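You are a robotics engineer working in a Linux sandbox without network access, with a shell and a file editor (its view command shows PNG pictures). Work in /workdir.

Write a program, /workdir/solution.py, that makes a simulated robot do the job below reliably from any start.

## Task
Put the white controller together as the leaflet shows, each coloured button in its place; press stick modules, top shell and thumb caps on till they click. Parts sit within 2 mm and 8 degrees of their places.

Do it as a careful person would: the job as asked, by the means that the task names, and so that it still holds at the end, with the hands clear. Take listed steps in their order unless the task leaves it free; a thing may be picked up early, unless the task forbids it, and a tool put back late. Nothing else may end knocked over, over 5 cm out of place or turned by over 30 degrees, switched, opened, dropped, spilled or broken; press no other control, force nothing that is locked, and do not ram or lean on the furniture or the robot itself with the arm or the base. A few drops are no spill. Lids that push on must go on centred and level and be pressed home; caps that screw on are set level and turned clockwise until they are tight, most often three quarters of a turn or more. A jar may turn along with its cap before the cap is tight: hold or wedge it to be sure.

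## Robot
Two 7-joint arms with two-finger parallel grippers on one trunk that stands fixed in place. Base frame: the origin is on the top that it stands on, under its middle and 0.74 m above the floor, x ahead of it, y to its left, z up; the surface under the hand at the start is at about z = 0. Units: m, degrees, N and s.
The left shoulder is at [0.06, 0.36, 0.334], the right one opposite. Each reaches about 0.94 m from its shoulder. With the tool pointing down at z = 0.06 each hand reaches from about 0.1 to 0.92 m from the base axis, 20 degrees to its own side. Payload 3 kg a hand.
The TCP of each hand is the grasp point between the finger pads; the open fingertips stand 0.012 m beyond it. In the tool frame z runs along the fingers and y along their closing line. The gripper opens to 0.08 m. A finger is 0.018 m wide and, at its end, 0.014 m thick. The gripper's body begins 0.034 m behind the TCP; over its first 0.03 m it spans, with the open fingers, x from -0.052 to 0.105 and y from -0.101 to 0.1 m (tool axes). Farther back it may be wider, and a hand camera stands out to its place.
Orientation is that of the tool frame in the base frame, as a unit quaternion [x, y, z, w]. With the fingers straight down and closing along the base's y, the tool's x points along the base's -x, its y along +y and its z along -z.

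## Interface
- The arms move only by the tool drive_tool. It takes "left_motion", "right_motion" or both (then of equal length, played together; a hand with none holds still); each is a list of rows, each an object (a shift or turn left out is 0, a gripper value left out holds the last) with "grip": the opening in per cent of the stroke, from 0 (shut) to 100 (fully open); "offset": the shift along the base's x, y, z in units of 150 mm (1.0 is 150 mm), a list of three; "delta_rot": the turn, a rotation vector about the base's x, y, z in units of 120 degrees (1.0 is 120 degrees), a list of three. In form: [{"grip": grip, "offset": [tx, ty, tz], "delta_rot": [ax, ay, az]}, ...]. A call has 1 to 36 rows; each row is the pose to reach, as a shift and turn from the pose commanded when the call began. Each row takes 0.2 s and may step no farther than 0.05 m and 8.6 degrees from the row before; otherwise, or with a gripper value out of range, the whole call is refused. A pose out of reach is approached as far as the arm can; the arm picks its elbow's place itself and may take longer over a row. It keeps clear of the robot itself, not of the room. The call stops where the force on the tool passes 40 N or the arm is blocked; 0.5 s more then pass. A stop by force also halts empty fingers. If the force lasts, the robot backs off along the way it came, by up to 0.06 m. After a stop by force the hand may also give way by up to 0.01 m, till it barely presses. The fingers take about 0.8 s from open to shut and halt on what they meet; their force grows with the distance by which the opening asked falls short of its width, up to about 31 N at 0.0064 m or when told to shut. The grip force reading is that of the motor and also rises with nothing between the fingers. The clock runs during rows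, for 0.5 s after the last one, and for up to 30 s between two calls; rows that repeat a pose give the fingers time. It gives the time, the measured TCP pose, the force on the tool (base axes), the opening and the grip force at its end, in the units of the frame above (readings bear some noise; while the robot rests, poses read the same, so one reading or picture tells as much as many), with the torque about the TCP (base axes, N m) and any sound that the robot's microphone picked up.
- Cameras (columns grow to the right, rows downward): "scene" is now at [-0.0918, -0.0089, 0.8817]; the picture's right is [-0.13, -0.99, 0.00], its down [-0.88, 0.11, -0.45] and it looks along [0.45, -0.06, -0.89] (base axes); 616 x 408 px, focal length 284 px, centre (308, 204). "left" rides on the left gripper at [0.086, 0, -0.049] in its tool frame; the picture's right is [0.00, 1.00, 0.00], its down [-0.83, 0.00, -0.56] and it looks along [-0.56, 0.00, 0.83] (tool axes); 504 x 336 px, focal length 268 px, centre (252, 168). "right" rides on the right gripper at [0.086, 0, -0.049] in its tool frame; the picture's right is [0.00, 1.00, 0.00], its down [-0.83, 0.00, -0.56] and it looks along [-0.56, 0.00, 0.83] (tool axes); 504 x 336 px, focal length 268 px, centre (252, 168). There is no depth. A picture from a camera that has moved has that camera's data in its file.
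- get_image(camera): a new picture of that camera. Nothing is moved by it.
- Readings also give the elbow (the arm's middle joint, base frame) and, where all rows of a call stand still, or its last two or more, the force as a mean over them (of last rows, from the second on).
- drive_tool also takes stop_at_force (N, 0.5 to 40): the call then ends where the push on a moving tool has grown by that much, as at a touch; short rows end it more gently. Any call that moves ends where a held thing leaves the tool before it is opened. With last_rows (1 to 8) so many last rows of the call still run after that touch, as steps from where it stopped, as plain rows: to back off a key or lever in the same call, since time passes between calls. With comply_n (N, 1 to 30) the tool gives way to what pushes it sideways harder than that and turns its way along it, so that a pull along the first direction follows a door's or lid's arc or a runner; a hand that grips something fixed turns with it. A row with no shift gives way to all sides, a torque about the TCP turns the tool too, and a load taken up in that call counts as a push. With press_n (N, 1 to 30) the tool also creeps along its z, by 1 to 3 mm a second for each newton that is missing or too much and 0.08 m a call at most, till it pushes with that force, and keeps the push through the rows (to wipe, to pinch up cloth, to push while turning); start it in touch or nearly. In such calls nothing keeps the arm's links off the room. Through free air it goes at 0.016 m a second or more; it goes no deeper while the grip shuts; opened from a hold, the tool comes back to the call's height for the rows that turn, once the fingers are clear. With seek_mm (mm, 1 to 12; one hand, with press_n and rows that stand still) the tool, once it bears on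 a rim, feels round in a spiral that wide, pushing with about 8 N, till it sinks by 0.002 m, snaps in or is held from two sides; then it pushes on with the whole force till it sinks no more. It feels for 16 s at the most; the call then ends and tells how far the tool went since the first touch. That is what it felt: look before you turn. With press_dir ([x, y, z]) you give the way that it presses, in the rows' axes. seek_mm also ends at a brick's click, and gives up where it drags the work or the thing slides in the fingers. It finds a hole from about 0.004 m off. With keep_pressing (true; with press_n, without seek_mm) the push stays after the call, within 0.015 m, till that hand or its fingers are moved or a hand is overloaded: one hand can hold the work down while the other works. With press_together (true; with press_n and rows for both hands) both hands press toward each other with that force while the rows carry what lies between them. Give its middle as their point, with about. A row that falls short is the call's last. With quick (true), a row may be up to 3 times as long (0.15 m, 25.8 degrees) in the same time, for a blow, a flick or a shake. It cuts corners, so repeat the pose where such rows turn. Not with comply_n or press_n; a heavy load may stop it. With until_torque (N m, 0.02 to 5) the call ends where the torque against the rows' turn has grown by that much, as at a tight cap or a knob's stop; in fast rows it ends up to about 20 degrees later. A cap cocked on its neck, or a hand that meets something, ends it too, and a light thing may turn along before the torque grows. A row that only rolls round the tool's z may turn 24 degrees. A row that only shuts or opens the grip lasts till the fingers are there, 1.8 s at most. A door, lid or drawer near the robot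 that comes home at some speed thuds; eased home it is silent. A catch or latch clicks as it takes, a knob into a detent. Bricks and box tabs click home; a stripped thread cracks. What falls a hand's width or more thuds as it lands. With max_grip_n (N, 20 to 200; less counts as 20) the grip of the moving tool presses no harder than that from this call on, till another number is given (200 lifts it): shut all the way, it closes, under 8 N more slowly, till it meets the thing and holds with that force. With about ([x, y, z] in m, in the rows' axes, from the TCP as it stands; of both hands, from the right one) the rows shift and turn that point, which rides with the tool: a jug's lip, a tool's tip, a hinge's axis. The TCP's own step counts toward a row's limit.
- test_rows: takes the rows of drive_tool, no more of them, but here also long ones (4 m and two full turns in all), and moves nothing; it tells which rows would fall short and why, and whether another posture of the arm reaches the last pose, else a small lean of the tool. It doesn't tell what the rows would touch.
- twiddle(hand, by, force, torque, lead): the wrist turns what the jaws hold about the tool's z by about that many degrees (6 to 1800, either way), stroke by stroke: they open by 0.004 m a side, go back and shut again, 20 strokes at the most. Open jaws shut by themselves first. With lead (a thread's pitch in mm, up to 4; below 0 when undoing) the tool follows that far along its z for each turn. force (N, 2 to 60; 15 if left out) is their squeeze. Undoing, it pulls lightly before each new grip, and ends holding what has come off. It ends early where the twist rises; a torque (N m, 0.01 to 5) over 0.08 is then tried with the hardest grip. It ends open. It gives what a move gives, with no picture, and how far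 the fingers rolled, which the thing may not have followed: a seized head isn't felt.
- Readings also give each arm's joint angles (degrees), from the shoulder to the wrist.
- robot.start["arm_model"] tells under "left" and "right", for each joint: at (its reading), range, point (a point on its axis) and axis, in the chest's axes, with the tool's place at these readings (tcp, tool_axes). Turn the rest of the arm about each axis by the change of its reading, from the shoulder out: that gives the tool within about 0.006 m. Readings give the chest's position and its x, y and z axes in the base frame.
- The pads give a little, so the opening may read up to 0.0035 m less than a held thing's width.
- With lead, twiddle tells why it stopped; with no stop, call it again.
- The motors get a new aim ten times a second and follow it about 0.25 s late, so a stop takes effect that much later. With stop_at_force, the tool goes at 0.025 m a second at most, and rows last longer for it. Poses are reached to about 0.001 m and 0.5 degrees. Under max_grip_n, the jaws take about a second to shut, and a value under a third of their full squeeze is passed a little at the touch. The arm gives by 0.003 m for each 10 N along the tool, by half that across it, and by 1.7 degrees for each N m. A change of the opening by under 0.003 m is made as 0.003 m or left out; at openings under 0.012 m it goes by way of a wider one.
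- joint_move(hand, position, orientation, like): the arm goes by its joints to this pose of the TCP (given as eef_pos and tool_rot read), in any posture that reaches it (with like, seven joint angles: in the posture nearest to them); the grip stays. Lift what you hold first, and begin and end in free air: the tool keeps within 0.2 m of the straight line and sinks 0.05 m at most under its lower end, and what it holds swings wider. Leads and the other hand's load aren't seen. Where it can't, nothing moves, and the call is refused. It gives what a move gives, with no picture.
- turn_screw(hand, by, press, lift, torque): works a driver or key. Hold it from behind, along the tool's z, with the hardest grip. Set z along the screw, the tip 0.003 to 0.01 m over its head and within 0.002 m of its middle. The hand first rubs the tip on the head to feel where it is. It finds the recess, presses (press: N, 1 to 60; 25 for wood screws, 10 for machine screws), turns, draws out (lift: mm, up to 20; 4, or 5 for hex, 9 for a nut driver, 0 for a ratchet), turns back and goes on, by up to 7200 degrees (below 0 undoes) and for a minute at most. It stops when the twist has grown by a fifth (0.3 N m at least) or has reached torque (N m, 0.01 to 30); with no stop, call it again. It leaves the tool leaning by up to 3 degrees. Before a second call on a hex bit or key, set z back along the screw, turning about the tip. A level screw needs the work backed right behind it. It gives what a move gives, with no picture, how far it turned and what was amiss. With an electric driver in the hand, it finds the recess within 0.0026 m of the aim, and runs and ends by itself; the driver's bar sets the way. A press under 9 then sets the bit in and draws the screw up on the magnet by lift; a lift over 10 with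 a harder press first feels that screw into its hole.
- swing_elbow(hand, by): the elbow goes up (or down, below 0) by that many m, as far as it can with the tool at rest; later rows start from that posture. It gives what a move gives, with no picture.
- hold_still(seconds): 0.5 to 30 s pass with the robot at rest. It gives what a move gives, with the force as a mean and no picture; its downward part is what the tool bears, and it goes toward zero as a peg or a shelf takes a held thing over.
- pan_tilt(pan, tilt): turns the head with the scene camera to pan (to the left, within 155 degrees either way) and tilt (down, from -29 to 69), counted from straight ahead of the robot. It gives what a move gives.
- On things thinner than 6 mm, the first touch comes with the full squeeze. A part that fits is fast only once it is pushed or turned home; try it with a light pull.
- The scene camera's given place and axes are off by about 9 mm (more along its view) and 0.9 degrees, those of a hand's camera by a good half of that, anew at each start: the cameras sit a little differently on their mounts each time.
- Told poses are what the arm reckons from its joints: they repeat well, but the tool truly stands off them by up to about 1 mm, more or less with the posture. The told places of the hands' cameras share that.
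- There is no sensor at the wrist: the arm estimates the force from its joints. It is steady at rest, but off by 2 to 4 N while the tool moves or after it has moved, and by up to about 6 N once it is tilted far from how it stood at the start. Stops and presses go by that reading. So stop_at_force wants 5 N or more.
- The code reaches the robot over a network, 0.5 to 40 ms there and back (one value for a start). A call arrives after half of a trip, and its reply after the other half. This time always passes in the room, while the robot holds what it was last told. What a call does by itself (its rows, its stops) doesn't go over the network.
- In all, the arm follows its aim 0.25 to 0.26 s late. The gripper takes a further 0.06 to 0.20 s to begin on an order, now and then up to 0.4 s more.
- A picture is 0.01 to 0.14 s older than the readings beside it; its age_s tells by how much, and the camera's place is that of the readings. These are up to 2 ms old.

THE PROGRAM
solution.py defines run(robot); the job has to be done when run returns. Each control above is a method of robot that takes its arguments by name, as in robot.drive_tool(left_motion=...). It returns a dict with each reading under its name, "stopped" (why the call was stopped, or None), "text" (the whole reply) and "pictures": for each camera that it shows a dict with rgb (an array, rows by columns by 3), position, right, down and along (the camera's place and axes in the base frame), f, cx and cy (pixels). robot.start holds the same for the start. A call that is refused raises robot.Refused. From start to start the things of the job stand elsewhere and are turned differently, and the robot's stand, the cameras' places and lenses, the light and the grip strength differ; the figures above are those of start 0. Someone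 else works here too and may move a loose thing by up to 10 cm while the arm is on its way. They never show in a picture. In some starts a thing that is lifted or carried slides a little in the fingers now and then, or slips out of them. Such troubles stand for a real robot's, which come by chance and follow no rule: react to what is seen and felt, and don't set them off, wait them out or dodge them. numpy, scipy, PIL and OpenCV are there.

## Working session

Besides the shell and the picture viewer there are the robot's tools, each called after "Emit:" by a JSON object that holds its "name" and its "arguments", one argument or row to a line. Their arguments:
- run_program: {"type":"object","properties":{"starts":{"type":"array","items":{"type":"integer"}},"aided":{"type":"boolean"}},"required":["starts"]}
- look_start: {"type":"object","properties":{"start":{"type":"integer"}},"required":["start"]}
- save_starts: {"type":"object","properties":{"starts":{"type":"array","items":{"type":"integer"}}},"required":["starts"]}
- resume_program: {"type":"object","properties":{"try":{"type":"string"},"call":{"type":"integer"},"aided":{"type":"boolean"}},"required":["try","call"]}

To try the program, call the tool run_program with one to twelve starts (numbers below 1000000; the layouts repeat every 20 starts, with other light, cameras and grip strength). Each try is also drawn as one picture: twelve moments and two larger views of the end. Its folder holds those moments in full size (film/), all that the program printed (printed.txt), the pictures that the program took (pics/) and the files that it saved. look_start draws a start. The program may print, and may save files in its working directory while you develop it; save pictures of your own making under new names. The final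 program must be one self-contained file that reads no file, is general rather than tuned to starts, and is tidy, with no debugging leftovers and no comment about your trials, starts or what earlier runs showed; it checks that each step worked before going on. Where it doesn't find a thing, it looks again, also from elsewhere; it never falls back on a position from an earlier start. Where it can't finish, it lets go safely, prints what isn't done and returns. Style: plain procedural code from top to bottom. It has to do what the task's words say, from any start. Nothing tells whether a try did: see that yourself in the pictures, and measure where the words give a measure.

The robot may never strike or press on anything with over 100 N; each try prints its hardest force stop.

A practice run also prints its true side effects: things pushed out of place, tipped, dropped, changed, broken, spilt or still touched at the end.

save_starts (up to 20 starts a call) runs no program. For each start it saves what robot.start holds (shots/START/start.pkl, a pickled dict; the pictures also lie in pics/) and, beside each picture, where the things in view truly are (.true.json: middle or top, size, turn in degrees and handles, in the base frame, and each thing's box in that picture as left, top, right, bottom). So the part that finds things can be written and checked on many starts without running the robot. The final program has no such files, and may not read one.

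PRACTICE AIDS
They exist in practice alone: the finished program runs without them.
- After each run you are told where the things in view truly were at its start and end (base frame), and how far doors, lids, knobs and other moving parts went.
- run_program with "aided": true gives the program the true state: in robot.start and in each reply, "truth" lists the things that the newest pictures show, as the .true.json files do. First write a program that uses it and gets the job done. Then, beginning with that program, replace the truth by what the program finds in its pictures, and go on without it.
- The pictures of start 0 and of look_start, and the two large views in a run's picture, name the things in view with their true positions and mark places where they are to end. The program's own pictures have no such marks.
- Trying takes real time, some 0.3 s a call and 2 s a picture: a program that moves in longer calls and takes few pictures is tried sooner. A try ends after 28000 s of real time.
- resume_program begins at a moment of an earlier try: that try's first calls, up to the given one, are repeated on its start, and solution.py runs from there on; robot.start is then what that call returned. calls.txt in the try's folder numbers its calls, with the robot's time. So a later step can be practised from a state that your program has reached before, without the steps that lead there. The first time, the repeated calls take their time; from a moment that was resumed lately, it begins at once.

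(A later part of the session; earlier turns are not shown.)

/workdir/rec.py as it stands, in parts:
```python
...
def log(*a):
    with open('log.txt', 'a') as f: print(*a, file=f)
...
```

View /workdir/runs/017_start14/film.png

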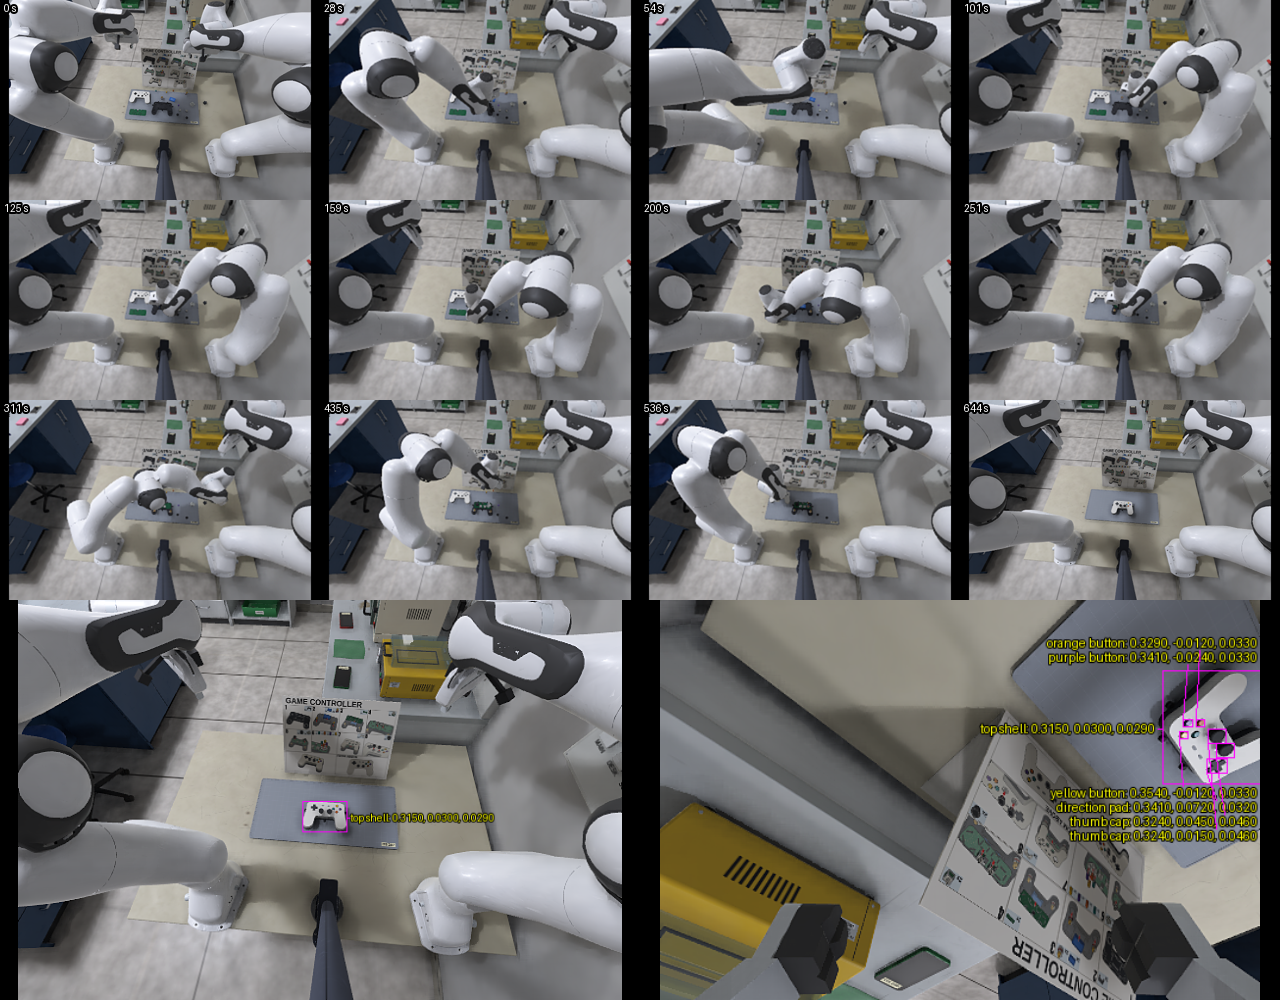

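```bash
cd /workdir; cp -r src tmp/src_v1; awk '/STEP top shell/,0' runs/017_start14/log.txt | cut -c1-230; ls runs/017_start14; ls runs/017_start14/pics | wc -l
```

```text
STEP top shell t=530
  plan left direct [419.86 209.48  24.91   0.     0.     0.   -90.5 ] 68
  way 0 0
      #400 l drive  [420.  170.4  73.9] err [0.5 0.9 0.7] F [-0.9, 0.8, -1.2] gap 67.6 [ 21  11   6 154  -4  16 -60] 
      #402 l drive  [420.1 210.1  45.4] err [0.2 0.6 0.2] F [-2.0, -0.7, 0.6] gap 67.6 [ 18  15   3 156  -5   9 -64] 
  seen top shell [397.57 209.79  17.27] moved [0.21 0.12 1.21] tilt 0.0 yaw -91 score 0.62
  plan left direct [420.07 209.58  26.12   0.     0.     0.   -90.53] 68
      #404 l drive  [420.1 210.1  45.4] err [0.  0.5 0.2] F [-1.9, -0.6, 0.6] gap 67.6 [ 18  15   4 156  -5   9 -64] 
      #405 l drive {'stop_at_force': 8} [420.6 209.7  31.3] err [0.5 0.1 0.2] F [-0.5, -0.9, 0.1] gap 67.6 [ 20  18   2 155  -4   7 -65] 
      #406 l drive {'stop_at_force': 8} [420.5 209.8  31.5] err [1.  0.3 0.6] F [-0.5, -0.9, 0.1] gap 67.6 [ 20  18   2 155  -4   7 -65] 
      #407 l drive {'stop_at_force': 8} [420.3 210.   26. ] err [0.8 0.5 0.1] F [-0.3, -2.1, -1.0] gap 67.6 [ 20  19   1 155  -4   6 -65] 
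      #408 l drive  [420.4 209.9  26. ] err [0.9 0.4 0.1] F [0.4, -1.8, -0.5] gap 57.6 [ 20  19   1 155  -4   6 -65] 
      #409 l drive  [420.1 209.7  36.3] err [0.6 0.2 0.4] F [-0.2, -1.6, -2.2] gap 57.6 [ 20  17   2 156  -4   8 -65] 
  way 0 0
      #410 l drive  [338.4  -9.1  86.9] err [0.4 0.3 0.3] F [0.1, 0.8, -0.7] gap 57.6 [ 41  14  11 144  -7  22 -31] 
      #412 l drive  [337.8  30.9  58.7] err [0.6 0.3 0.1] F [0.0, 0.4, -1.4] gap 57.6 [ 39  16   9 149 -10  15 -32] 
  held firm 0.68 [ 0.06 -0.29  0.31] [-0.36 -0.08  0.26] slid 0.69 [ 0.08 -0.26  0.42] [-0.43  0.03  0.23]
  carrier lower shell 0.52 [-0.41 -0.67  0.05] -1.82
      #414 l drive {'stop_at_force': 8} [337.9  30.7  48.2] err [ 0.7  0.8 -0.3] F [-0.5, 0.5, -0.4] gap 57.6 [ 39  18   9 149 -10  14 -33] 
      #415 l drive {'stop_at_force': 8} [336.8  29.5  49.6] err [0.2 0.5 0.9] F [-0.5, -0.1, -0.9] gap 57.6 [ 39  18   9 149 -10  14 -33] 
      #416 l drive {'stop_at_force': 8} [336.7  29.4  48.3] err [-0.2  0.1  0.4] F [-0.5, 0.5, -1.6] gap 57.6 [ 39  18   9 149 -10  14 -33] 
      #417 l drive {'stop_at_force': 8} [337.5  30.2  47.9] err [ 0.3  0.6 -0.1] F [-0.7, 1.1, -1.6] gap 57.6 [ 39  18   9 149 -10  14 -33] 
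      #418 l drive {'stop_at_force': 8} [337.9  29.5  48.8] err [0.9 0.1 0.4] F [-0.3, 1.2, -1.5] gap 57.6 [ 39  18   9 149 -10  14 -33] 
      #418 l above [337.9  29.5  48.8] err [ 0.7 -0.4  0.3] F [-0.3, 1.2, -1.5] gap 57.6 [ 39  18   9 149 -10  14 -33] 
      #419 l drive {'stop_at_force': 8} [338.4  29.4  40.3] err [1.4 0.  4.4] F [-1.8, 1.6, 0.3] gap 57.6 [ 40  20   8 148 -11  13 -32] {'stopped': 'stopped in r', 'stopped in row 16 (left ': 'the force on the tool changed by as m
      #419 l touch [338.4  29.4  40.3] err [ 1.2 -0.5  1.3] F [-1.8, 1.6, 0.3] gap 57.6 [ 40  20   8 148 -11  13 -32] {'stopped': 'stopped in r', 'stopped in row 16 (left ': 'the force on the tool changed by as much as was asked; 
      #420 l drive {'stop_at_force': 18} [338.3  29.5  40.2] err [-0.1  0.1  8.9] F [-1.2, 0.7, 1.1] gap 57.6 [ 40  20   8 148 -12  13 -32] {'stopped': 'stopped in r', 'stopped in row 9 (left h': 'the force on the tool changed by 
      #421 l drive {'stop_at_force': 26} [338.2  29.9  39. ] err [-0.1  0.4 10.5] F [-0.4, 1.7, 0.4] gap 57.6 [ 40  20   8 148 -12  13 -32] {'stopped': 'stopped in r', 'heard': 'snap', 'stopped in row 12 (left ': 'the force on the
      #422 l drive  [337.8  30.3  38.6] err [-0.4  0.4 -0.4] F [-0.1, 0.6, -2.1] gap 63.2 [ 40  20   8 148 -12  12 -32] 
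      #423 l drive  [337.1  30.   50.4] err [-1.1  0.1 -0.6] F [-0.5, 0.4, -3.1] gap 63.2 [ 39  18   9 149 -11  14 -33] 
  way 0 0
      #424 l drive  [336.  -10.2  87. ] err [-0.9 -0.1 -0.1] F [-2.1, 1.0, -2.2] gap 60.4 [ 38  14  13 144  -7  22 -32] 
      #426 l drive  [336.5  29.8  58.6] err [-0.7 -0.1 -0.5] F [-0.6, 1.0, -0.7] gap 60.4 [ 37  16  11 149 -10  16 -34] 
  CHECK top shell 0.62 [-0.21  1.21  0.17] [ 0.5  -0.08  0.51] True
STEP cap t=570
  plan left direct [274.33 -84.52  24.91   0.     0.     0.   -89.8 ] 29
  way 0 0
      #428 l drive  [ 274.1 -124.3   69.5] err [-0.4  0.2  0.2] F [0.2, 0.4, -0.4] gap 29.2 [ 52  25  13 131 -12  26 -15] 
      #430 l drive  [273.4 -84.3  41.1] err [-0.9  0.2 -0.2] F [-1.4, 0.8, -1.0] gap 29.2 [ 50  25  12 137 -14  19 -15] 
  seen cap [275.61 -84.69  15.37] moved [ 1.27 -0.18  1.26] tilt 0.0 yaw 1 score 0.52
  plan left direct [275.61 -84.69  26.17   0.     0.     0.   -88.82] 29
      #432 l drive  [275.1 -84.1  41.2] err [-0.5  0.6 -0.1] F [-1.5, 0.5, -1.0] gap 29.2 [ 51  25  11 137 -14  19 -15] 
      #433 l drive {'stop_at_force': 8} [275.  -84.4  31.2] err [-0.6  0.3  0. ] F [0.5, 0.5, -1.9] gap 29.2 [ 51  27  11 136 -15  18 -14] 
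      #434 l drive {'stop_at_force': 8} [276.  -84.5  30.8] err [-0.2  0.5 -0.3] F [0.7, 0.5, -1.9] gap 29.2 [ 51  27  11 136 -15  18 -14] 
      #435 l drive {'stop_at_force': 8} [275.5 -85.2  25.8] err [-0.7 -0.2 -0.3] F [0.0, 0.0, -2.0] gap 29.2 [ 52  28  10 136 -15  18 -14] 
      #436 l drive  [275.5 -85.2  25.8] err [-0.7 -0.2 -0.3] F [0.0, 0.0, -2.0] gap 13.6 [ 52  28  10 136 -15  18 -14] 
      #437 l drive  [275.8 -85.2  35.8] err [-0.4 -0.2 -0.3] F [-0.3, -0.1, -1.9] gap 13.6 [ 51  26  11 136 -15  19 -14] 
  way 0 0
      #438 l drive  [322.9   3.9 103.8] err [-0.9 -0.  -0.2] F [-0.3, -0.3, -1.1] gap 13.6 [ 37   9  15 148  -6  23 -32] 
      #440 l drive  [323.1  44.2  76.3] err [-1.   0.3  0.3] F [-0.5, -0.2, -0.6] gap 17.2 [ 35  11  13 153  -9  17 -34] 
  held firm 0.60 [ 1.07 -0.05  0.09] [-0.06  0.17  0.01] slid 0.70 [ 0.41 -0.    0.65] [-0.27  0.8  -0.01]
  carrier top shell 0.76 [ 0.15 -0.28 -0.04] -0.33
      #442 l drive {'stop_at_force': 8} [324.   43.6  66.1] err [-0.4  0.  -0. ] F [0.2, 0.0, -0.9] gap 18.0 [ 37  13  11 153  -6  14 -37] 
      #443 l drive {'stop_at_force': 8} [323.9  43.6  66.2] err [-1.   0.1  0.1] F [0.2, -0.1, -0.8] gap 18.0 [ 37  13  11 153  -6  14 -37] 
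      #444 l drive {'stop_at_force': 8} [324.9  44.   66.2] err [-0.3  0.5  0.1] F [0.0, -0.3, -1.3] gap 18.0 [ 37  13  11 153  -6  14 -37] 
      #445 l drive {'stop_at_force': 8} [323.8  43.4  66. ] err [-1.1  0.2 -0. ] F [-0.1, 0.3, -1.8] gap 18.0 [ 37  13  11 153  -6  14 -37] 
      #446 l drive {'stop_at_force': 8} [324.9  43.8  66.1] err [-0.5  0.5  0. ] F [-1.1, 0.3, -2.1] gap 18.0 [ 37  13  11 153  -6  14 -37] 
      #446 l above [324.9  43.8  66.1] err [ 0.5  0.2 -0. ] F [-1.1, 0.3, -2.1] gap 18.0 [ 37  13  11 153  -6  14 -37] 
      #447 l drive {'stop_at_force': 8} [324.9  43.1  58.6] err [-0.5 -0.2  4. ] F [-0.5, -0.9, -0.3] gap 18.0 [ 38  14  10 153  -7  13 -36] {'stopped': 'stopped in r', 'stopped in row 14 (left ': 'the force on the tool changed by
      #447 l touch [324.9  43.1  58.6] err [ 0.5 -0.5  1. ] F [-0.5, -0.9, -0.3] gap 18.0 [ 38  14  10 153  -7  13 -36] {'stopped': 'stopped in r', 'stopped in row 14 (left ': 'the force on the tool changed by as much as was asked
      #448 l drive {'stop_at_force': 18} [325.   43.1  57.3] err [0.1 0.  7.7] F [0.6, -1.3, -0.8] gap 18.0 [ 38  15  10 153  -8  13 -36] {'stopped': 'stopped in r', 'heard': 'snap', 'stopped in row 9 (left h': 'the force on the t
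      #449 l drive  [325.   43.1  57.2] err [ 0.   0.  -0.1] F [0.3, -1.3, -1.6] gap 24.0 [ 38  15  10 153  -8  13 -36] 
      #450 l drive  [325.   43.3  68.9] err [ 0.   0.2 -0.4] F [0.5, -0.7, -0.8] gap 24.0 [ 37  12  12 153  -6  14 -37] 
  way 0 0
      #451 l drive  [323.7   3.8 101.6] err [-0.2  0.2 -0.1] F [-0.7, -0.1, -2.0] gap 60.0 [ 38  10  14 148  -4  22 -35] 
      #453 l drive  [323.4  44.1  73.6] err [-1.   0.5 -0.1] F [-0.7, -0.8, -0.4] gap 60.0 [ 36  11  12 154  -6  15 -37] 
  carrier top shell 0.71 [-0.19  0.13 -0.08] 0.28
  CHECK cap 0.61 [ 1.08  0.04 -0.01] [ 0.57 -0.84  0.47] True
STEP cap t=604
  plan left direct [ 257.05 -150.55   24.91    0.      0.      0.    -89.74] 29
  way 0 0
      #455 l drive  [ 256.7 -190.5   69.5] err [-0.5  0.1  0.2] F [-1.7, 0.7, -1.4] gap 28.8 [ 57  31  13 119 -13  31 -11] 
      #457 l drive  [ 257.2 -150.3   41.6] err [0.1 0.3 0.3] F [-1.0, 0.8, -0.2] gap 28.8 [ 57  30  10 126 -13  24 -12] 
  seen cap [ 257.16 -150.33   15.25] moved [0.11 0.22 1.14] tilt 0.0 yaw 2 score 0.72
  plan left direct [ 257.16 -150.33   26.05    0.      0.      0.    -87.71] 29
      #459 l drive  [ 257.3 -150.3   41.4] err [0.1 0.  0.1] F [-0.3, 0.9, -0.3] gap 28.8 [ 58  30  10 126 -12  24 -10] 
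      #460 l drive {'stop_at_force': 8} [ 257.2 -150.3   30.9] err [ 0.   0.  -0.1] F [-1.0, 0.2, -0.1] gap 28.8 [ 58  32  10 126 -13  23 -10] 
      #461 l drive {'stop_at_force': 8} [ 257.  -150.3   26.2] err [-0.2  0.   0.2] F [-1.8, 0.3, 0.4] gap 28.8 [ 58  33   9 126 -13  23 -10] 
      #462 l drive  [ 257.1 -150.2   26.4] err [-0.1  0.1  0.4] F [-0.9, -0.3, 0.0] gap 14.0 [ 58  33   9 126 -13  23 -10] 
      #463 l drive  [ 257.5 -149.9   36.2] err [0.3 0.4 0.2] F [-0.7, 0.0, -2.1] gap 14.0 [ 58  31  10 126 -13  24 -10] 
  way 0 0
      #464 l drive  [333.9 -24.  104.2] err [-0.5  0.3 -0.2] F [-1.4, 0.4, -1.1] gap 14.0 [ 44  12  10 143  -4  25 -18] 
      #466 l drive  [323.4  14.7  75.9] err [-0.5  0.4 -0.5] F [-0.7, 1.2, -1.5] gap 17.6 [ 43  13   8 149  -6  18 -18] 
  held firm 0.59 [ 0.02 -0.    0.04] [-0.13  0.17  0.02] slid 0.67 [-0.03  0.23  0.15] [-1.55  0.57  0.01]
  carrier top shell 0.66 [ 0.18 -0.29 -0.11] -0.15
      #468 l drive {'stop_at_force': 8} [323.5  14.7  66.2] err [-0.7  0.4  0.3] F [0.1, 0.3, -1.1] gap 17.6 [ 41  15  10 149  -3  17 -21] 
      #469 l drive {'stop_at_force': 8} [324.5  14.   65.7] err [-0.5  0.   0. ] F [-0.1, -0.2, -2.1] gap 17.6 [ 41  15  10 149  -3  17 -21] 
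      #470 l drive {'stop_at_force': 8} [324.5  14.   65.6] err [-0.3 -0.2 -0.2] F [-0.1, -0.3, -2.2] gap 17.6 [ 41  15  10 149  -3  17 -21] 
      #471 l drive {'stop_at_force': 8} [324.5  14.   65.6] err [-0.1 -0.4 -0.5] F [0.0, -0.3, -2.1] gap 17.6 [ 41  15  10 149  -3  17 -21] 
      #472 l drive {'stop_at_force': 8} [324.3  15.1  65.6] err [-0.1  0.5 -0.7] F [0.2, -0.4, -2.1] gap 17.6 [ 40  15  10 149  -3  17 -21] 
      #472 l above [324.3  15.1  65.6] err [ 0.1  0.8 -0.3] F [0.2, -0.4, -2.1] gap 17.6 [ 40  15  10 149  -3  17 -21] 
      #473 l drive {'stop_at_force': 8} [324.4  14.8  58.9] err [-0.   0.2  4.1] F [-0.6, -0.5, 0.1] gap 17.6 [ 41  16  10 149  -4  16 -21] {'stopped': 'stopped in r', 'stopped in row 14 (left ': 'the force on the tool changed by 
      #473 l touch [324.4  14.8  58.9] err [0.2 0.5 1.5] F [-0.6, -0.5, 0.1] gap 17.6 [ 41  16  10 149  -4  16 -21] {'stopped': 'stopped in r', 'stopped in row 14 (left ': 'the force on the tool changed by as much as was asked; th
      #474 l drive {'stop_at_force': 18} [324.5  14.6  57.4] err [ 0.1 -0.2  7.5] F [-0.6, -0.5, -0.5] gap 17.6 [ 41  17  10 149  -4  15 -21] {'stopped': 'stopped in r', 'heard': 'snap', 'stopped in row 9 (left h': 'the force on t
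      #475 l drive  [323.7  14.7  57.2] err [-0.8  0.1 -0.2] F [0.0, 0.0, -0.4] gap 24.0 [ 41  17  10 149  -4  15 -20] 
      #476 l drive  [324.   15.   69.7] err [-0.5  0.4  0.3] F [-1.3, 0.2, -2.3] gap 24.0 [ 40  14  11 149  -3  17 -21] 
  way 0 0
      #477 l drive  [333.4 -24.1 101.5] err [-1.2  0.2 -0. ] F [-1.4, 3.0, -1.4] gap 59.6 [ 41  13  12 143  -2  24 -20] 
      #479 l drive  [323.6  14.7  73.7] err [-0.6  0.4  0.2] F [-0.7, -0.3, -0.1] gap 59.6 [ 40  14  11 149  -3  17 -21] 
  carrier top shell 0.69 [-0.25  0.07  0.12] 0.03
  CHECK cap 0.57 [0.64 0.33 0.34] [ 0.37 -0.64 -0.08] True
  way 0 0
      #481 l drive  [499.2 420.5 420.1] err [-0.8  0.5  0.1] F [0.2, 0.4, -0.9] gap 79.6 [  8 -22 -14 128  -6  74 -48] 
calls.txt
film
film.png
log.txt
pics
pics.pkl
printed.txt
solution.py
234
```

Emit:
{"name": "run_program", "arguments": {
  "starts": [0,4,15,6]
}}

```text
start 0: the program ran to its end; ended at 400 s after 238 calls; force stops 0; side effects: none; picture: runs/018_start0/film.png
truly, at the start (base frame, m): rumble motor middle [0.468, 0.047, 0.019], turned 63.0 degrees; rumble motor middle [0.399, -0.095, 0.019], turned -167.0 degrees; controller battery middle [0.454, -0.05, 0.011], turned -166.0 degrees; controller board middle [0.272, 0.227, 0.011], turned 129.0 degrees; button pad middle [0.482, -0.224, 0.009], turned -94.0 degrees; direction pad middle [0.196, -0.236, 0.009], turned -86.0 degrees; stick module middle [0.3, -0.138, 0.015], turned -66.0 degrees; top shell middle [0.398, 0.21, 0.016], turned -90.0 degrees; controller leaflet middle [0.614, 0.052, 0.133], turned -87.0 degrees; seal tester power switch middle [0.855, -0.156, 0.198], turned to -12.0 degrees (shut -12.0, open 12.0); seal tester test button middle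 [0.9, -0.157, 0.198], slid to -0.0 (shut 0.0, open 0.003); work tray middle [0.345, 0.03, 0.008], turned -90.0 degrees; lower shell middle [0.316, 0.03, 0.017], turned -90.0 degrees; phone middle [0.95, 0.0, 0.145], turned 87.0 degrees; seal tester middle [0.95, -0.296, 0.197], turned -180.0 degrees
truly, at the end (base frame, m): rumble motor middle [0.291, 0.089, 0.022], turned -89.0 degrees; rumble motor middle [0.29, -0.028, 0.022], turned -92.0 degrees; controller battery middle [0.335, 0.03, 0.014], turned 90.0 degrees; controller board middle [0.272, 0.227, 0.011], turned 129.0 degrees; button pad middle [0.482, -0.224, 0.008], turned -95.0 degrees; yellow button middle [0.397, 0.1, 0.016], turned -143.0 degrees; purple button middle [0.388, 0.034, 0.016], turned 165.0 degrees; orange button middle [0.456, -0.118, 0.016], turned -125.0 degrees; teal button middle [0.403, 0.069, 0.016], turned -32.0 degrees; direction pad middle [0.196, -0.236, 0.009], turned -86.0 degrees; stick module middle [0.323, -0.181, 0.015], turned -135.0 degrees; stick module middle [0.3, -0.138, 0.015], turned -65.0 degrees; top shell middle [0.397, 0.21, 0.016], turned -90.0 degrees; thumb cap middle [0.31, 0.135, 0.014], turned 81.0 degrees; thumb cap middle [0.257, -0.15, 0.014], turned -90.0 degrees
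truly, parts that move: seal tester power switch turns from -12 (shut) to 12 (open) degrees: -12 at the start, -12 to -12 on the way, -12 at the end; seal tester test button slides from 0 (shut) to 3 (open) mm: -0 at the start, -0 to -0 on the way, -0 at the end
Not finished: the board could not be put in - still to be put in: board, module, module, direction pad, button pad, teal button, yellow button, purple button, orange button, top shell, cap, cap

start 4: the program ran to its end; ended at 433 s after 243 calls; force stops 0; side effects: none; picture: runs/018_start4/film.png
truly, at the start (base frame, m): rumble motor middle [0.499, -0.018, 0.01], turned -98.0 degrees; rumble motor middle [0.439, -0.007, 0.019], turned -163.0 degrees; controller battery middle [0.393, -0.096, 0.011], turned -36.0 degrees; controller board middle [0.259, 0.149, 0.011], turned -3.0 degrees; button pad middle [0.362, -0.225, 0.01], turned 28.0 degrees; direction pad middle [0.485, -0.192, 0.013], turned 178.0 degrees; top shell middle [0.398, 0.21, 0.016], turned -90.0 degrees; controller leaflet middle [0.608, 0.016, 0.133], turned -90.0 degrees; seal tester power switch middle [0.855, -0.156, 0.198], turned to -12.0 degrees (shut -12.0, open 12.0); seal tester lid middle [0.95, -0.291, 0.282], turned to -0.0 degrees (shut 0.0, open 100.0); seal tester middle [0.95, -0.296, 0.197], turned -180.0 degrees; work tray middle [0.345, 0.03, 0.008], turned -90.0 degrees; lower shell middle [0.316, 0.03, 0.017], turned -90.0 degrees
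truly, at the end (base frame, m): rumble motor middle [0.29, -0.028, 0.022], turned -92.0 degrees; rumble motor middle [0.29, 0.089, 0.022], turned -92.0 degrees; controller board middle [0.338, 0.031, 0.022], turned -89.0 degrees; button pad middle [0.362, -0.225, 0.01], turned 29.0 degrees; yellow button middle [0.399, -0.04, 0.016], turned -65.0 degrees; purple button middle [0.339, -0.138, 0.016], turned 108.0 degrees; orange button middle [0.487, 0.233, 0.009], turned -162.0 degrees; teal button middle [0.43, 0.085, 0.016], turned 170.0 degrees; direction pad middle [0.484, -0.192, 0.013], turned 179.0 degrees; stick module middle [0.319, -0.076, 0.015], turned -169.0 degrees; stick module middle [0.313, -0.15, 0.018], turned -90.0 degrees; top shell middle [0.397, 0.21, 0.016], turned -90.0 degrees; thumb cap middle [0.271, -0.115, 0.014], turned 77.0 degrees; thumb cap middle [0.278, -0.176, 0.014], turned 88.0 degrees
truly, parts that move: seal tester power switch turns from -12 (shut) to 12 (open) degrees: -12 at the start, -12 to -12 on the way, -12 at the end; seal tester lid turns from 0 (shut) to 100 (open) degrees: -0 at the start, -0 to -0 on the way, -0 at the end
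Not finished: the board could not be put in - still to be put in: board, module, module, direction pad, button pad, teal button, yellow button, purple button, orange button, top shell, cap, cap

start 15: the program ran to its end; ended at 835 s after 624 calls; force stops 0; side effects: none; picture: runs/018_start15/film.png
truly, at the start (base frame, m): rumble motor middle [0.395, 0.025, 0.019], turned 106.0 degrees; rumble motor middle [0.441, -0.096, 0.019], turned 33.0 degrees; controller battery middle [0.423, 0.082, 0.011], turned -136.0 degrees; controller board middle [0.296, 0.232, 0.011], turned -81.0 degrees; button pad middle [0.236, -0.208, 0.01], turned 77.0 degrees; orange button middle [0.484, 0.015, 0.005], turned -92.0 degrees; teal button middle [0.421, -0.028, 0.016], turned 162.0 degrees; direction pad middle [0.437, -0.3, 0.009], turned 66.0 degrees; stick module middle [0.328, -0.087, 0.015], turned 63.0 degrees; stick module middle [0.313, -0.15, 0.018], turned -90.0 degrees; top shell middle [0.397, 0.21, 0.016], turned -90.0 degrees; controller leaflet middle [0.614, 0.026, 0.133], turned -90.0 degrees; work tray middle [0.345, 0.03, 0.008], turned -90.0 degrees; lower shell middle [0.316, 0.03, 0.017], turned -90.0 degrees
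truly, at the end (base frame, m): yellow button middle [0.353, -0.012, 0.033], turned -13.0 degrees; purple button middle [0.34, -0.024, 0.033], turned 89.0 degrees; orange button middle [0.328, -0.011, 0.033], turned 32.0 degrees; teal button middle [0.341, 0.001, 0.033], turned -138.0 degrees; direction pad middle [0.342, 0.072, 0.032], turned 89.0 degrees; stick module middle [0.324, 0.016, 0.034], turned 88.0 degrees; stick module middle [0.325, 0.046, 0.034], turned -91.0 degrees; top shell middle [0.315, 0.03, 0.029], turned -91.0 degrees; thumb cap middle [0.325, 0.046, 0.046], turned -92.0 degrees; thumb cap middle [0.324, 0.016, 0.046], turned -86.0 degrees

start 6: the program ran to its end; ended at 392 s after 251 calls; force stops 0; side effects: none; picture: runs/018_start6/film.png
truly, at the start (base frame, m): rumble motor middle [0.504, -0.017, 0.01], turned -94.0 degrees; controller battery middle [0.373, -0.112, 0.011], turned -90.0 degrees; controller board middle [0.273, 0.21, 0.011], turned -90.0 degrees; button pad middle [0.222, -0.289, 0.003], turned -150.0 degrees; yellow button middle [0.489, 0.229, 0.009], turned -21.0 degrees; direction pad middle [0.163, -0.251, 0.009], turned 176.0 degrees; top shell middle [0.398, 0.21, 0.016], turned -90.0 degrees; controller leaflet middle [0.616, -0.014, 0.133], turned -91.0 degrees; work tray middle [0.345, 0.03, 0.008], turned -90.0 degrees; lower shell middle [0.316, 0.03, 0.017], turned -90.0 degrees; seal tester lid middle [0.95, -0.291, 0.282], turned to -0.0 degrees (shut 0.0, open 100.0); phone middle [0.95, 0.0, 0.145], turned 87.0 degrees; seal tester middle [0.95, -0.296, 0.197], turned -180.0 degrees
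truly, at the end (base frame, m): rumble motor middle [0.289, 0.088, 0.022], turned -90.0 degrees; rumble motor middle [0.29, -0.029, 0.022], turned -89.0 degrees; controller board middle [0.338, 0.03, 0.022], turned -89.0 degrees; button pad middle [0.222, -0.289, 0.003], turned -150.0 degrees; yellow button middle [0.489, 0.229, 0.009], turned -21.0 degrees; purple button middle [0.467, -0.07, 0.016], turned -123.0 degrees; orange button middle [0.379, -0.158, 0.016], turned 93.0 degrees; teal button middle [0.464, -0.126, 0.016], turned -141.0 degrees; direction pad middle [0.163, -0.251, 0.009], turned 176.0 degrees; stick module middle [0.324, -0.078, 0.015], turned -148.0 degrees; stick module middle [0.294, -0.164, 0.015], turned -62.0 degrees; top shell middle [0.397, 0.21, 0.016], turned -90.0 degrees; thumb cap middle [0.257, -0.1, 0.014], turned -90.0 degrees; thumb cap middle [0.257, -0.15, 0.014], turned -90.0 degrees
truly, parts that move: seal tester lid turns from 0 (shut) to 100 (open) degrees: -0 at the start, -0 to -0 on the way, -0 at the end
Not finished: the board could not be put in - still to be put in: board, module, module, direction pad, button pad, teal button, yellow button, purple button, orange button, top shell, cap, cap
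```

```bash
cd /workdir; cat > lg.sh <<'E'
#!/bin/bash
# lg.sh run start [from-pattern] [to-pattern]
f=$(ls -d runs/$1_start$2)/log.txt
grep -v '^      #' $f | grep -v '^  way 0 0$' | awk "/${3:-.}/,/${4:-NOTHING}/" | cut -c1-180
E
chmod +x lg.sh; for s in 0 4 6; do echo == $s; ./lg.sh 018 $s | grep -v found; done
```

```text
== 0
shells [(array([335.03,  32.21,   7.  ]), np.float64(-90.0190317844594), np.float64(0.6360609680099437)), (array([337.84,  24.32,   7.  ]), np.float64(-89.70032391111317), np.float
cal left [338.33  30.05   6.99] -89.72611964958257 0.6754023893286375
leaflet [522.94  45.53  -0.92] 0.5879074600359752
dots 0.9134757309370753 (0, 1, 2, 3) 0.3501060293908269
cal right [337.85  30.16   6.95] -89.98579203876628 0.6565633019538116
STEP battery t=82
  plan right direct [452.96 -46.01  22.95   0.     0.     0.   103.89] 56
  seen battery [453.99 -49.81  10.95] moved [0.07 0.09 0.  ] tilt 0.0 yaw 14 score 0.70
  plan right direct [453.04 -45.93  22.95   0.     0.     0.   103.73] 56
  held firm 0.83 [ 0.07 -0.11  0.11] [ 0.07 -0.03 -0.12] slid 0.85 [-0.31 -0.12  0.41] [ 0.34 -0.21  0.18]
  carrier lower shell 0.63 [-0.07 -0.25  0.17] -0.01
  carrier lower shell 0.60 [0.03 0.03 0.22] -0.04
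  CHECK battery 0.85 [-0.22 -0.04 -0.11] [0.58 0.21 0.12] False
STEP motor t=123
  plan right direct [472.08  46.03  21.93   0.     0.     0.     6.83] 30
  seen motor [467.66  46.92  19.09] moved [-4.42  0.9   8.41] tilt 0.0 yaw 64 score 0.54
  plan right direct [467.66  46.92  30.34   0.     0.     0.     3.83] 30
  LOST
  plan left direct [439.    49.58  30.34   0.     0.     0.   -31.4 ] 30
  seen motor [439.58  49.49  19.09] moved [ 0.57 -0.08  0.  ] tilt 0.0 yaw 89 score 0.53
  plan left direct [439.58  49.49  30.34   0.     0.     0.   -30.62] 30
  held firm 0.61 [-0.64  0.04  0.12] [ 0.19 -0.07  0.03] slid 0.68 [-1.21 -0.19  0.8 ] [ 0.98  0.92 -0.11]
  carrier lower shell 0.61 [ 0.86  0.34 -0.17] 0.28
  held firm 0.68 [ 0.04 -0.01 -0.02] [0.   0.07 0.04] slid 0.68 [ 0.2  -0.02 -0.1 ] [0.07 0.29 0.05]
  carrier lower shell 0.57 [ 0.12 -0.2   0.01] -0.15
  held firm 0.68 [ 0.03 -0.01 -0.02] [-0.    0.06 -0.03] slid 0.68 [ 0.15 -0.02 -0.07] [0.06 0.22 0.  ]
  carrier lower shell 0.56 [-0.02 -0.24 -0.03] -0.00
  held firm 0.68 [ 0.07  0.01 -0.01] [ 0.01  0.04 -0.02] slid 0.68 [ 0.19 -0.   -0.08] [ 0.07  0.14 -0.01]
  carrier lower shell 0.56 [ 0.16  0.31 -0.04] -0.05
  held firm 0.68 [ 0.02  0.   -0.01] [-0.01  0.02 -0.02] slid 0.68 [ 0.08  0.01 -0.06] [-0.01  0.02 -0.03]
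  carrier lower shell 0.58 [-0.04 -0.25 -0.2 ] -0.02
  carrier lower shell 0.63 [0.2  0.15 0.24] -0.10
  CHECK motor 0.59 [0.09 0.45 0.73] [-0.38 -0.38 -1.33] False
STEP motor t=242
  plan left direct [ 398.77  -94.78   30.34    0.      0.      0.   -215.17] 30
  seen motor [399.6  -94.83  18.89] moved [ 0.83 -0.06 -0.19] tilt 0.0 yaw -165 score 0.41
  plan left direct [ 399.6   -94.83   30.14    0.      0.      0.   -210.38] 30
  held firm 0.67 [-0.55  0.11  0.11] [-0.06  0.06  0.13] slid 0.70 [-1.15  0.09  0.66] [ 0.17  0.37 -0.1 ]
  carrier lower shell 0.62 [-0.63  0.18  0.13] 0.04
  carrier lower shell 0.65 [-0.07  0.04 -0.25] -0.19
  CHECK motor 0.65 [0.12 0.16 0.29] [ 0.21 -0.44 -0.34] False
STEP board t=274
STUCK the board could not be put in
== 4
shells [(array([333.23,  33.12,   7.  ]), np.float64(-89.06968599519367), np.float64(0.5696010076906134)), (array([342.36,  17.32,   7.  ]), np.float64(-90.72980410312572), np.floa
cal left [338.12  29.94   7.55] -90.3897679084123 0.603741106303366
leaflet [514.49  17.07   1.79] 0.577728161145185
dots 0.9496086350277901 (0, 1, 2, 3) 0.34232776596525694
cal right [338.01  29.87   6.95] -90.24117590860591 0.5606418876582876
STEP battery t=82
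  plan right direct [392.9  -96.25  22.95   0.     0.     0.    53.21] 56
  seen battery [392.98 -96.14  10.95] moved [0.08 0.11 0.  ] tilt 0.0 yaw 143 score 0.60
  plan right direct [392.98 -96.14  22.95   0.     0.     0.    53.25] 56
  held firm 0.78 [0.19 0.02 0.05] [ 0.02  0.04 -0.15] slid 0.81 [-0.6   0.03  0.61] [ 0.14 -0.32  0.02]
  carrier lower shell 0.51 [-0.08  0.01  0.13] -0.02
  carrier lower shell 0.48 [0.01 0.41 0.3 ] 0.04
  CHECK battery 0.72 [ 0.09 -0.05 -0.23] [-1.22 -0.17 -0.08] False
STEP motor t=140
  plan right direct [439.05  -7.25  29.95   0.     0.     0.    -7.7 ] 30
  seen motor [439.22  -7.04  19.12] moved [0.17 0.21 0.42] tilt 0.0 yaw -161 score 0.53
  plan right direct [439.22  -7.04  30.37   0.     0.     0.   -11.  ] 30
  held firm 0.54 [-0.08  0.07  0.07] [-0.09 -0.19  0.01] slid 0.60 [-0.96  0.15  0.56] [-0.47 -1.23  0.26]
  carrier lower shell 0.50 [-0.39 -0.39 -0.46] -0.11
  carrier lower shell 0.45 [0.1  0.06 0.39] 0.04
  CHECK motor 0.51 [-0.16 -0.33  0.62] [-0.38 -0.18  0.34] False
STEP motor t=171
  plan right move [493.57 -17.91  17.84  -0.   -11.     0.    -8.73] 30
  seen motor [499.19 -18.33   9.8 ] moved [-1.05  0.61  0.83] tilt 91.1 yaw 171 score 0.62
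  plan right move [494.49 -17.67  16.22   0.   -11.     0.    -7.91] 30
  put down [ 418.87 -133.89   24.01    0.    -12.15    0.    120.  ] tilt 90.0
  held firm 0.64 [-0.13  0.06 -0.01] [ 0.   -0.1   0.14] slid 0.68 [-0.1   0.04  0.13] [ 0.01 -1.03  0.16]
  plan right move [ 415.48 -128.5    22.75   -0.     51.      0.    119.67] 30
  seen motor [ 416.56 -129.72   17.44] moved [ 0.46 -0.14  0.42] tilt 93.4 yaw -60 score 0.38
  plan right move [ 415.93 -128.63   22.96   -0.     51.      0.    119.88] 30
  put down [ 399.51 -134.9    23.06    0.    -32.      0.    120.  ] tilt 10.35162862412001
  held firm 0.59 [0.07 0.39 0.11] [ 0.01 -0.17 -0.09] slid 0.65 [-0.97  0.18  0.87] [-0.   -0.11  0.01]
  plan right direct [ 397.31 -131.33   30.31    0.      0.      0.    119.85] 30
  seen motor [ 397.26 -130.55   19.06] moved [-0.06  0.78  0.  ] tilt 0.0 yaw -26 score 0.47
  plan right direct [ 397.26 -130.55   30.31    0.      0.      0.    123.82] 30
  held firm 0.56 [-0.42  0.01  0.01] [-0.14 -0.06  0.22] slid 0.59 [-0.27  0.05 -0.66] [-0.51 -1.91  0.1 ]
  carrier lower shell 0.56 [ 0.48  0.19 -0.22] 0.00
  carrier lower shell 0.56 [-0.1   0.05  0.14] -0.05
  CHECK motor 0.55 [-0.15 -0.    0.3 ] [ 0.38 -0.54 -0.43] False
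STEP board t=270
  plan right direct [238.46 150.98  19.75   0.     0.     0.   176.46] 56.3
  seen board [258.86 148.15  10.28] moved [ 0.42 -1.82  0.28] tilt 0.0 yaw -4 score 0.38
  plan right direct [238.9  149.47  20.03   0.     0.     0.   175.58] 56.3
  held firm 0.51 [-0.09 -0.17 -0.42] [-0.91 -0.24 -1.17] slid 0.52 [-0.01 -0.17 -0.58] [-1.51 -0.2  -1.19]
  carrier lower shell 0.49 [-0.41 -0.1   0.03] -0.14
STUCK the board could not be put in
== 6
shells [(array([333.17,  27.12,   7.  ]), np.float64(-90.79263101868678), np.float64(0.4359912358181138)), (array([340.72,  23.12,   7.  ]), np.float64(-89.62230788928336), np.floa
cal left [337.08  29.62   6.52] -89.79598441724868 0.6210581872132409
leaflet [521.83 -12.08   0.84] 0.591142048709199
dots 0.9302347062840832 (0, 1, 2, 3) 0.38378831949710956
cal right [338.18  29.13   7.61] -90.19467810146017 0.6106108731657568
STEP battery t=75
  plan right direct [ 373.42 -113.08   23.61    0.      0.      0.    179.75] 51
  seen battery [ 373.21 -112.64   11.61] moved [-0.21  0.44  0.  ] tilt 0.0 yaw 90 score 0.67
  plan right direct [ 373.21 -112.64   23.61    0.      0.      0.    179.74] 51
  held firm 0.79 [-0.22  0.03  0.17] [-0.1   0.1   0.03] slid 0.85 [-1.13  0.04  0.76] [-0.2  -0.36 -0.01]
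  carrier lower shell 0.58 [-0.04 -0.01  0.01] -0.08
  carrier lower shell 0.56 [ 0.23 -0.02  0.22] 0.04
  CHECK battery 0.79 [ 0.48 -0.22  0.01] [ 0.65 -0.   -0.02] False
STEP motor t=129
  plan right direct [425.78  87.51  30.61   0.     0.     0.   195.82] 30
  seen motor [425.97  87.07  19.59] moved [ 0.18 -0.44  0.23] tilt 0.0 yaw 107 score 0.53
  plan right direct [425.97  87.07  30.84   0.     0.     0.   196.89] 30
  held firm 0.61 [ 0.18 -0.1   0.03] [-0.1   0.2  -0.08] slid 0.67 [-0.01 -0.07  0.54] [-0.19  1.59 -0.12]
  carrier lower shell 0.62 [-0.3   0.06 -0.64] 0.05
  carrier lower shell 0.63 [-0.18  0.13  0.3 ] 0.12
  CHECK motor 0.55 [-0.38 -0.62  0.36] [-0.69  0.06  1.11] False
STEP motor t=165
  plan right move [498.8  -17.51  18.16   0.   -11.     0.    -2.32] 30
  seen motor [504.04 -17.47  10.1 ] moved [-1.5   0.32  0.92] tilt 91.2 yaw 176 score 0.64
  plan right move [499.31 -17.1   16.51   0.   -11.     0.    -4.41] 30
  put down [439.84  25.82  23.3    0.   -12.19   0.   120.  ] tilt 90.0
  held firm 0.71 [ 0.29 -0.03  0.11] [-0.   -0.05 -0.01] slid 0.82 [-0.6  -0.01  0.73] [ 0.   -0.99  0.15]
  plan right move [434.66  33.7   24.91  -0.    51.     0.   119.87] 30
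  seen motor [436.4   30.22  17.55] moved [ 0.12 -0.66  0.04] tilt 91.7 yaw -59 score 0.34
  plan right move [435.76  31.29  23.17  -0.    51.     0.   120.45] 30
  put down [400.3  -95.18  23.24   0.   -32.     0.   120.  ] tilt 8.708804842776761
  held firm 0.61 [ 0.4  -0.26 -0.03] [-0.01  0.18  0.1 ] slid 0.62 [ 0.05 -0.2   0.18] [ 0.08  0.74 -0.07]
  plan right direct [397.81 -92.26  30.5    0.     0.     0.   120.1 ] 30
  seen motor [396.1  -90.97  19.25] moved [-1.71  1.29  0.  ] tilt 0.0 yaw 39 score 0.49
  plan right direct [396.1  -90.97  30.5    0.     0.     0.   129.01] 30
  held firm 0.58 [ 0.38 -0.15  0.08] [-0.16  0.26 -1.13] slid 0.62 [ 0.34 -0.1   0.37] [-0.41  1.39 -1.1 ]
  carrier lower shell 0.61 [ 0.21  0.14 -0.09] 0.03
  carrier lower shell 0.62 [-0.4  -0.2   0.03] -0.18
  CHECK motor 0.56 [-0.09 -0.7   0.57] [-1.48  0.26  1.04] False
STEP board t=266
  plan right direct [272.43 229.54  20.41   0.     0.     0.    90.09] 56.3
  seen board [273.09 209.28  10.49] moved [ 0.41 -0.26 -0.16] tilt 0.0 yaw -91 score 0.30
  plan right direct [273.22 229.28  20.24   0.     0.     0.    89.  ] 56.3
  held firm 0.51 [-0.2  -0.   -0.67] [-0.55  0.03 -0.54] slid 0.53 [-0.09 -0.01 -0.82] [-1.02  0.03 -0.6 ]
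  carrier lower shell 0.53 [-0.21 -0.11  0.27] -0.12
STUCK the board could not be put in
```

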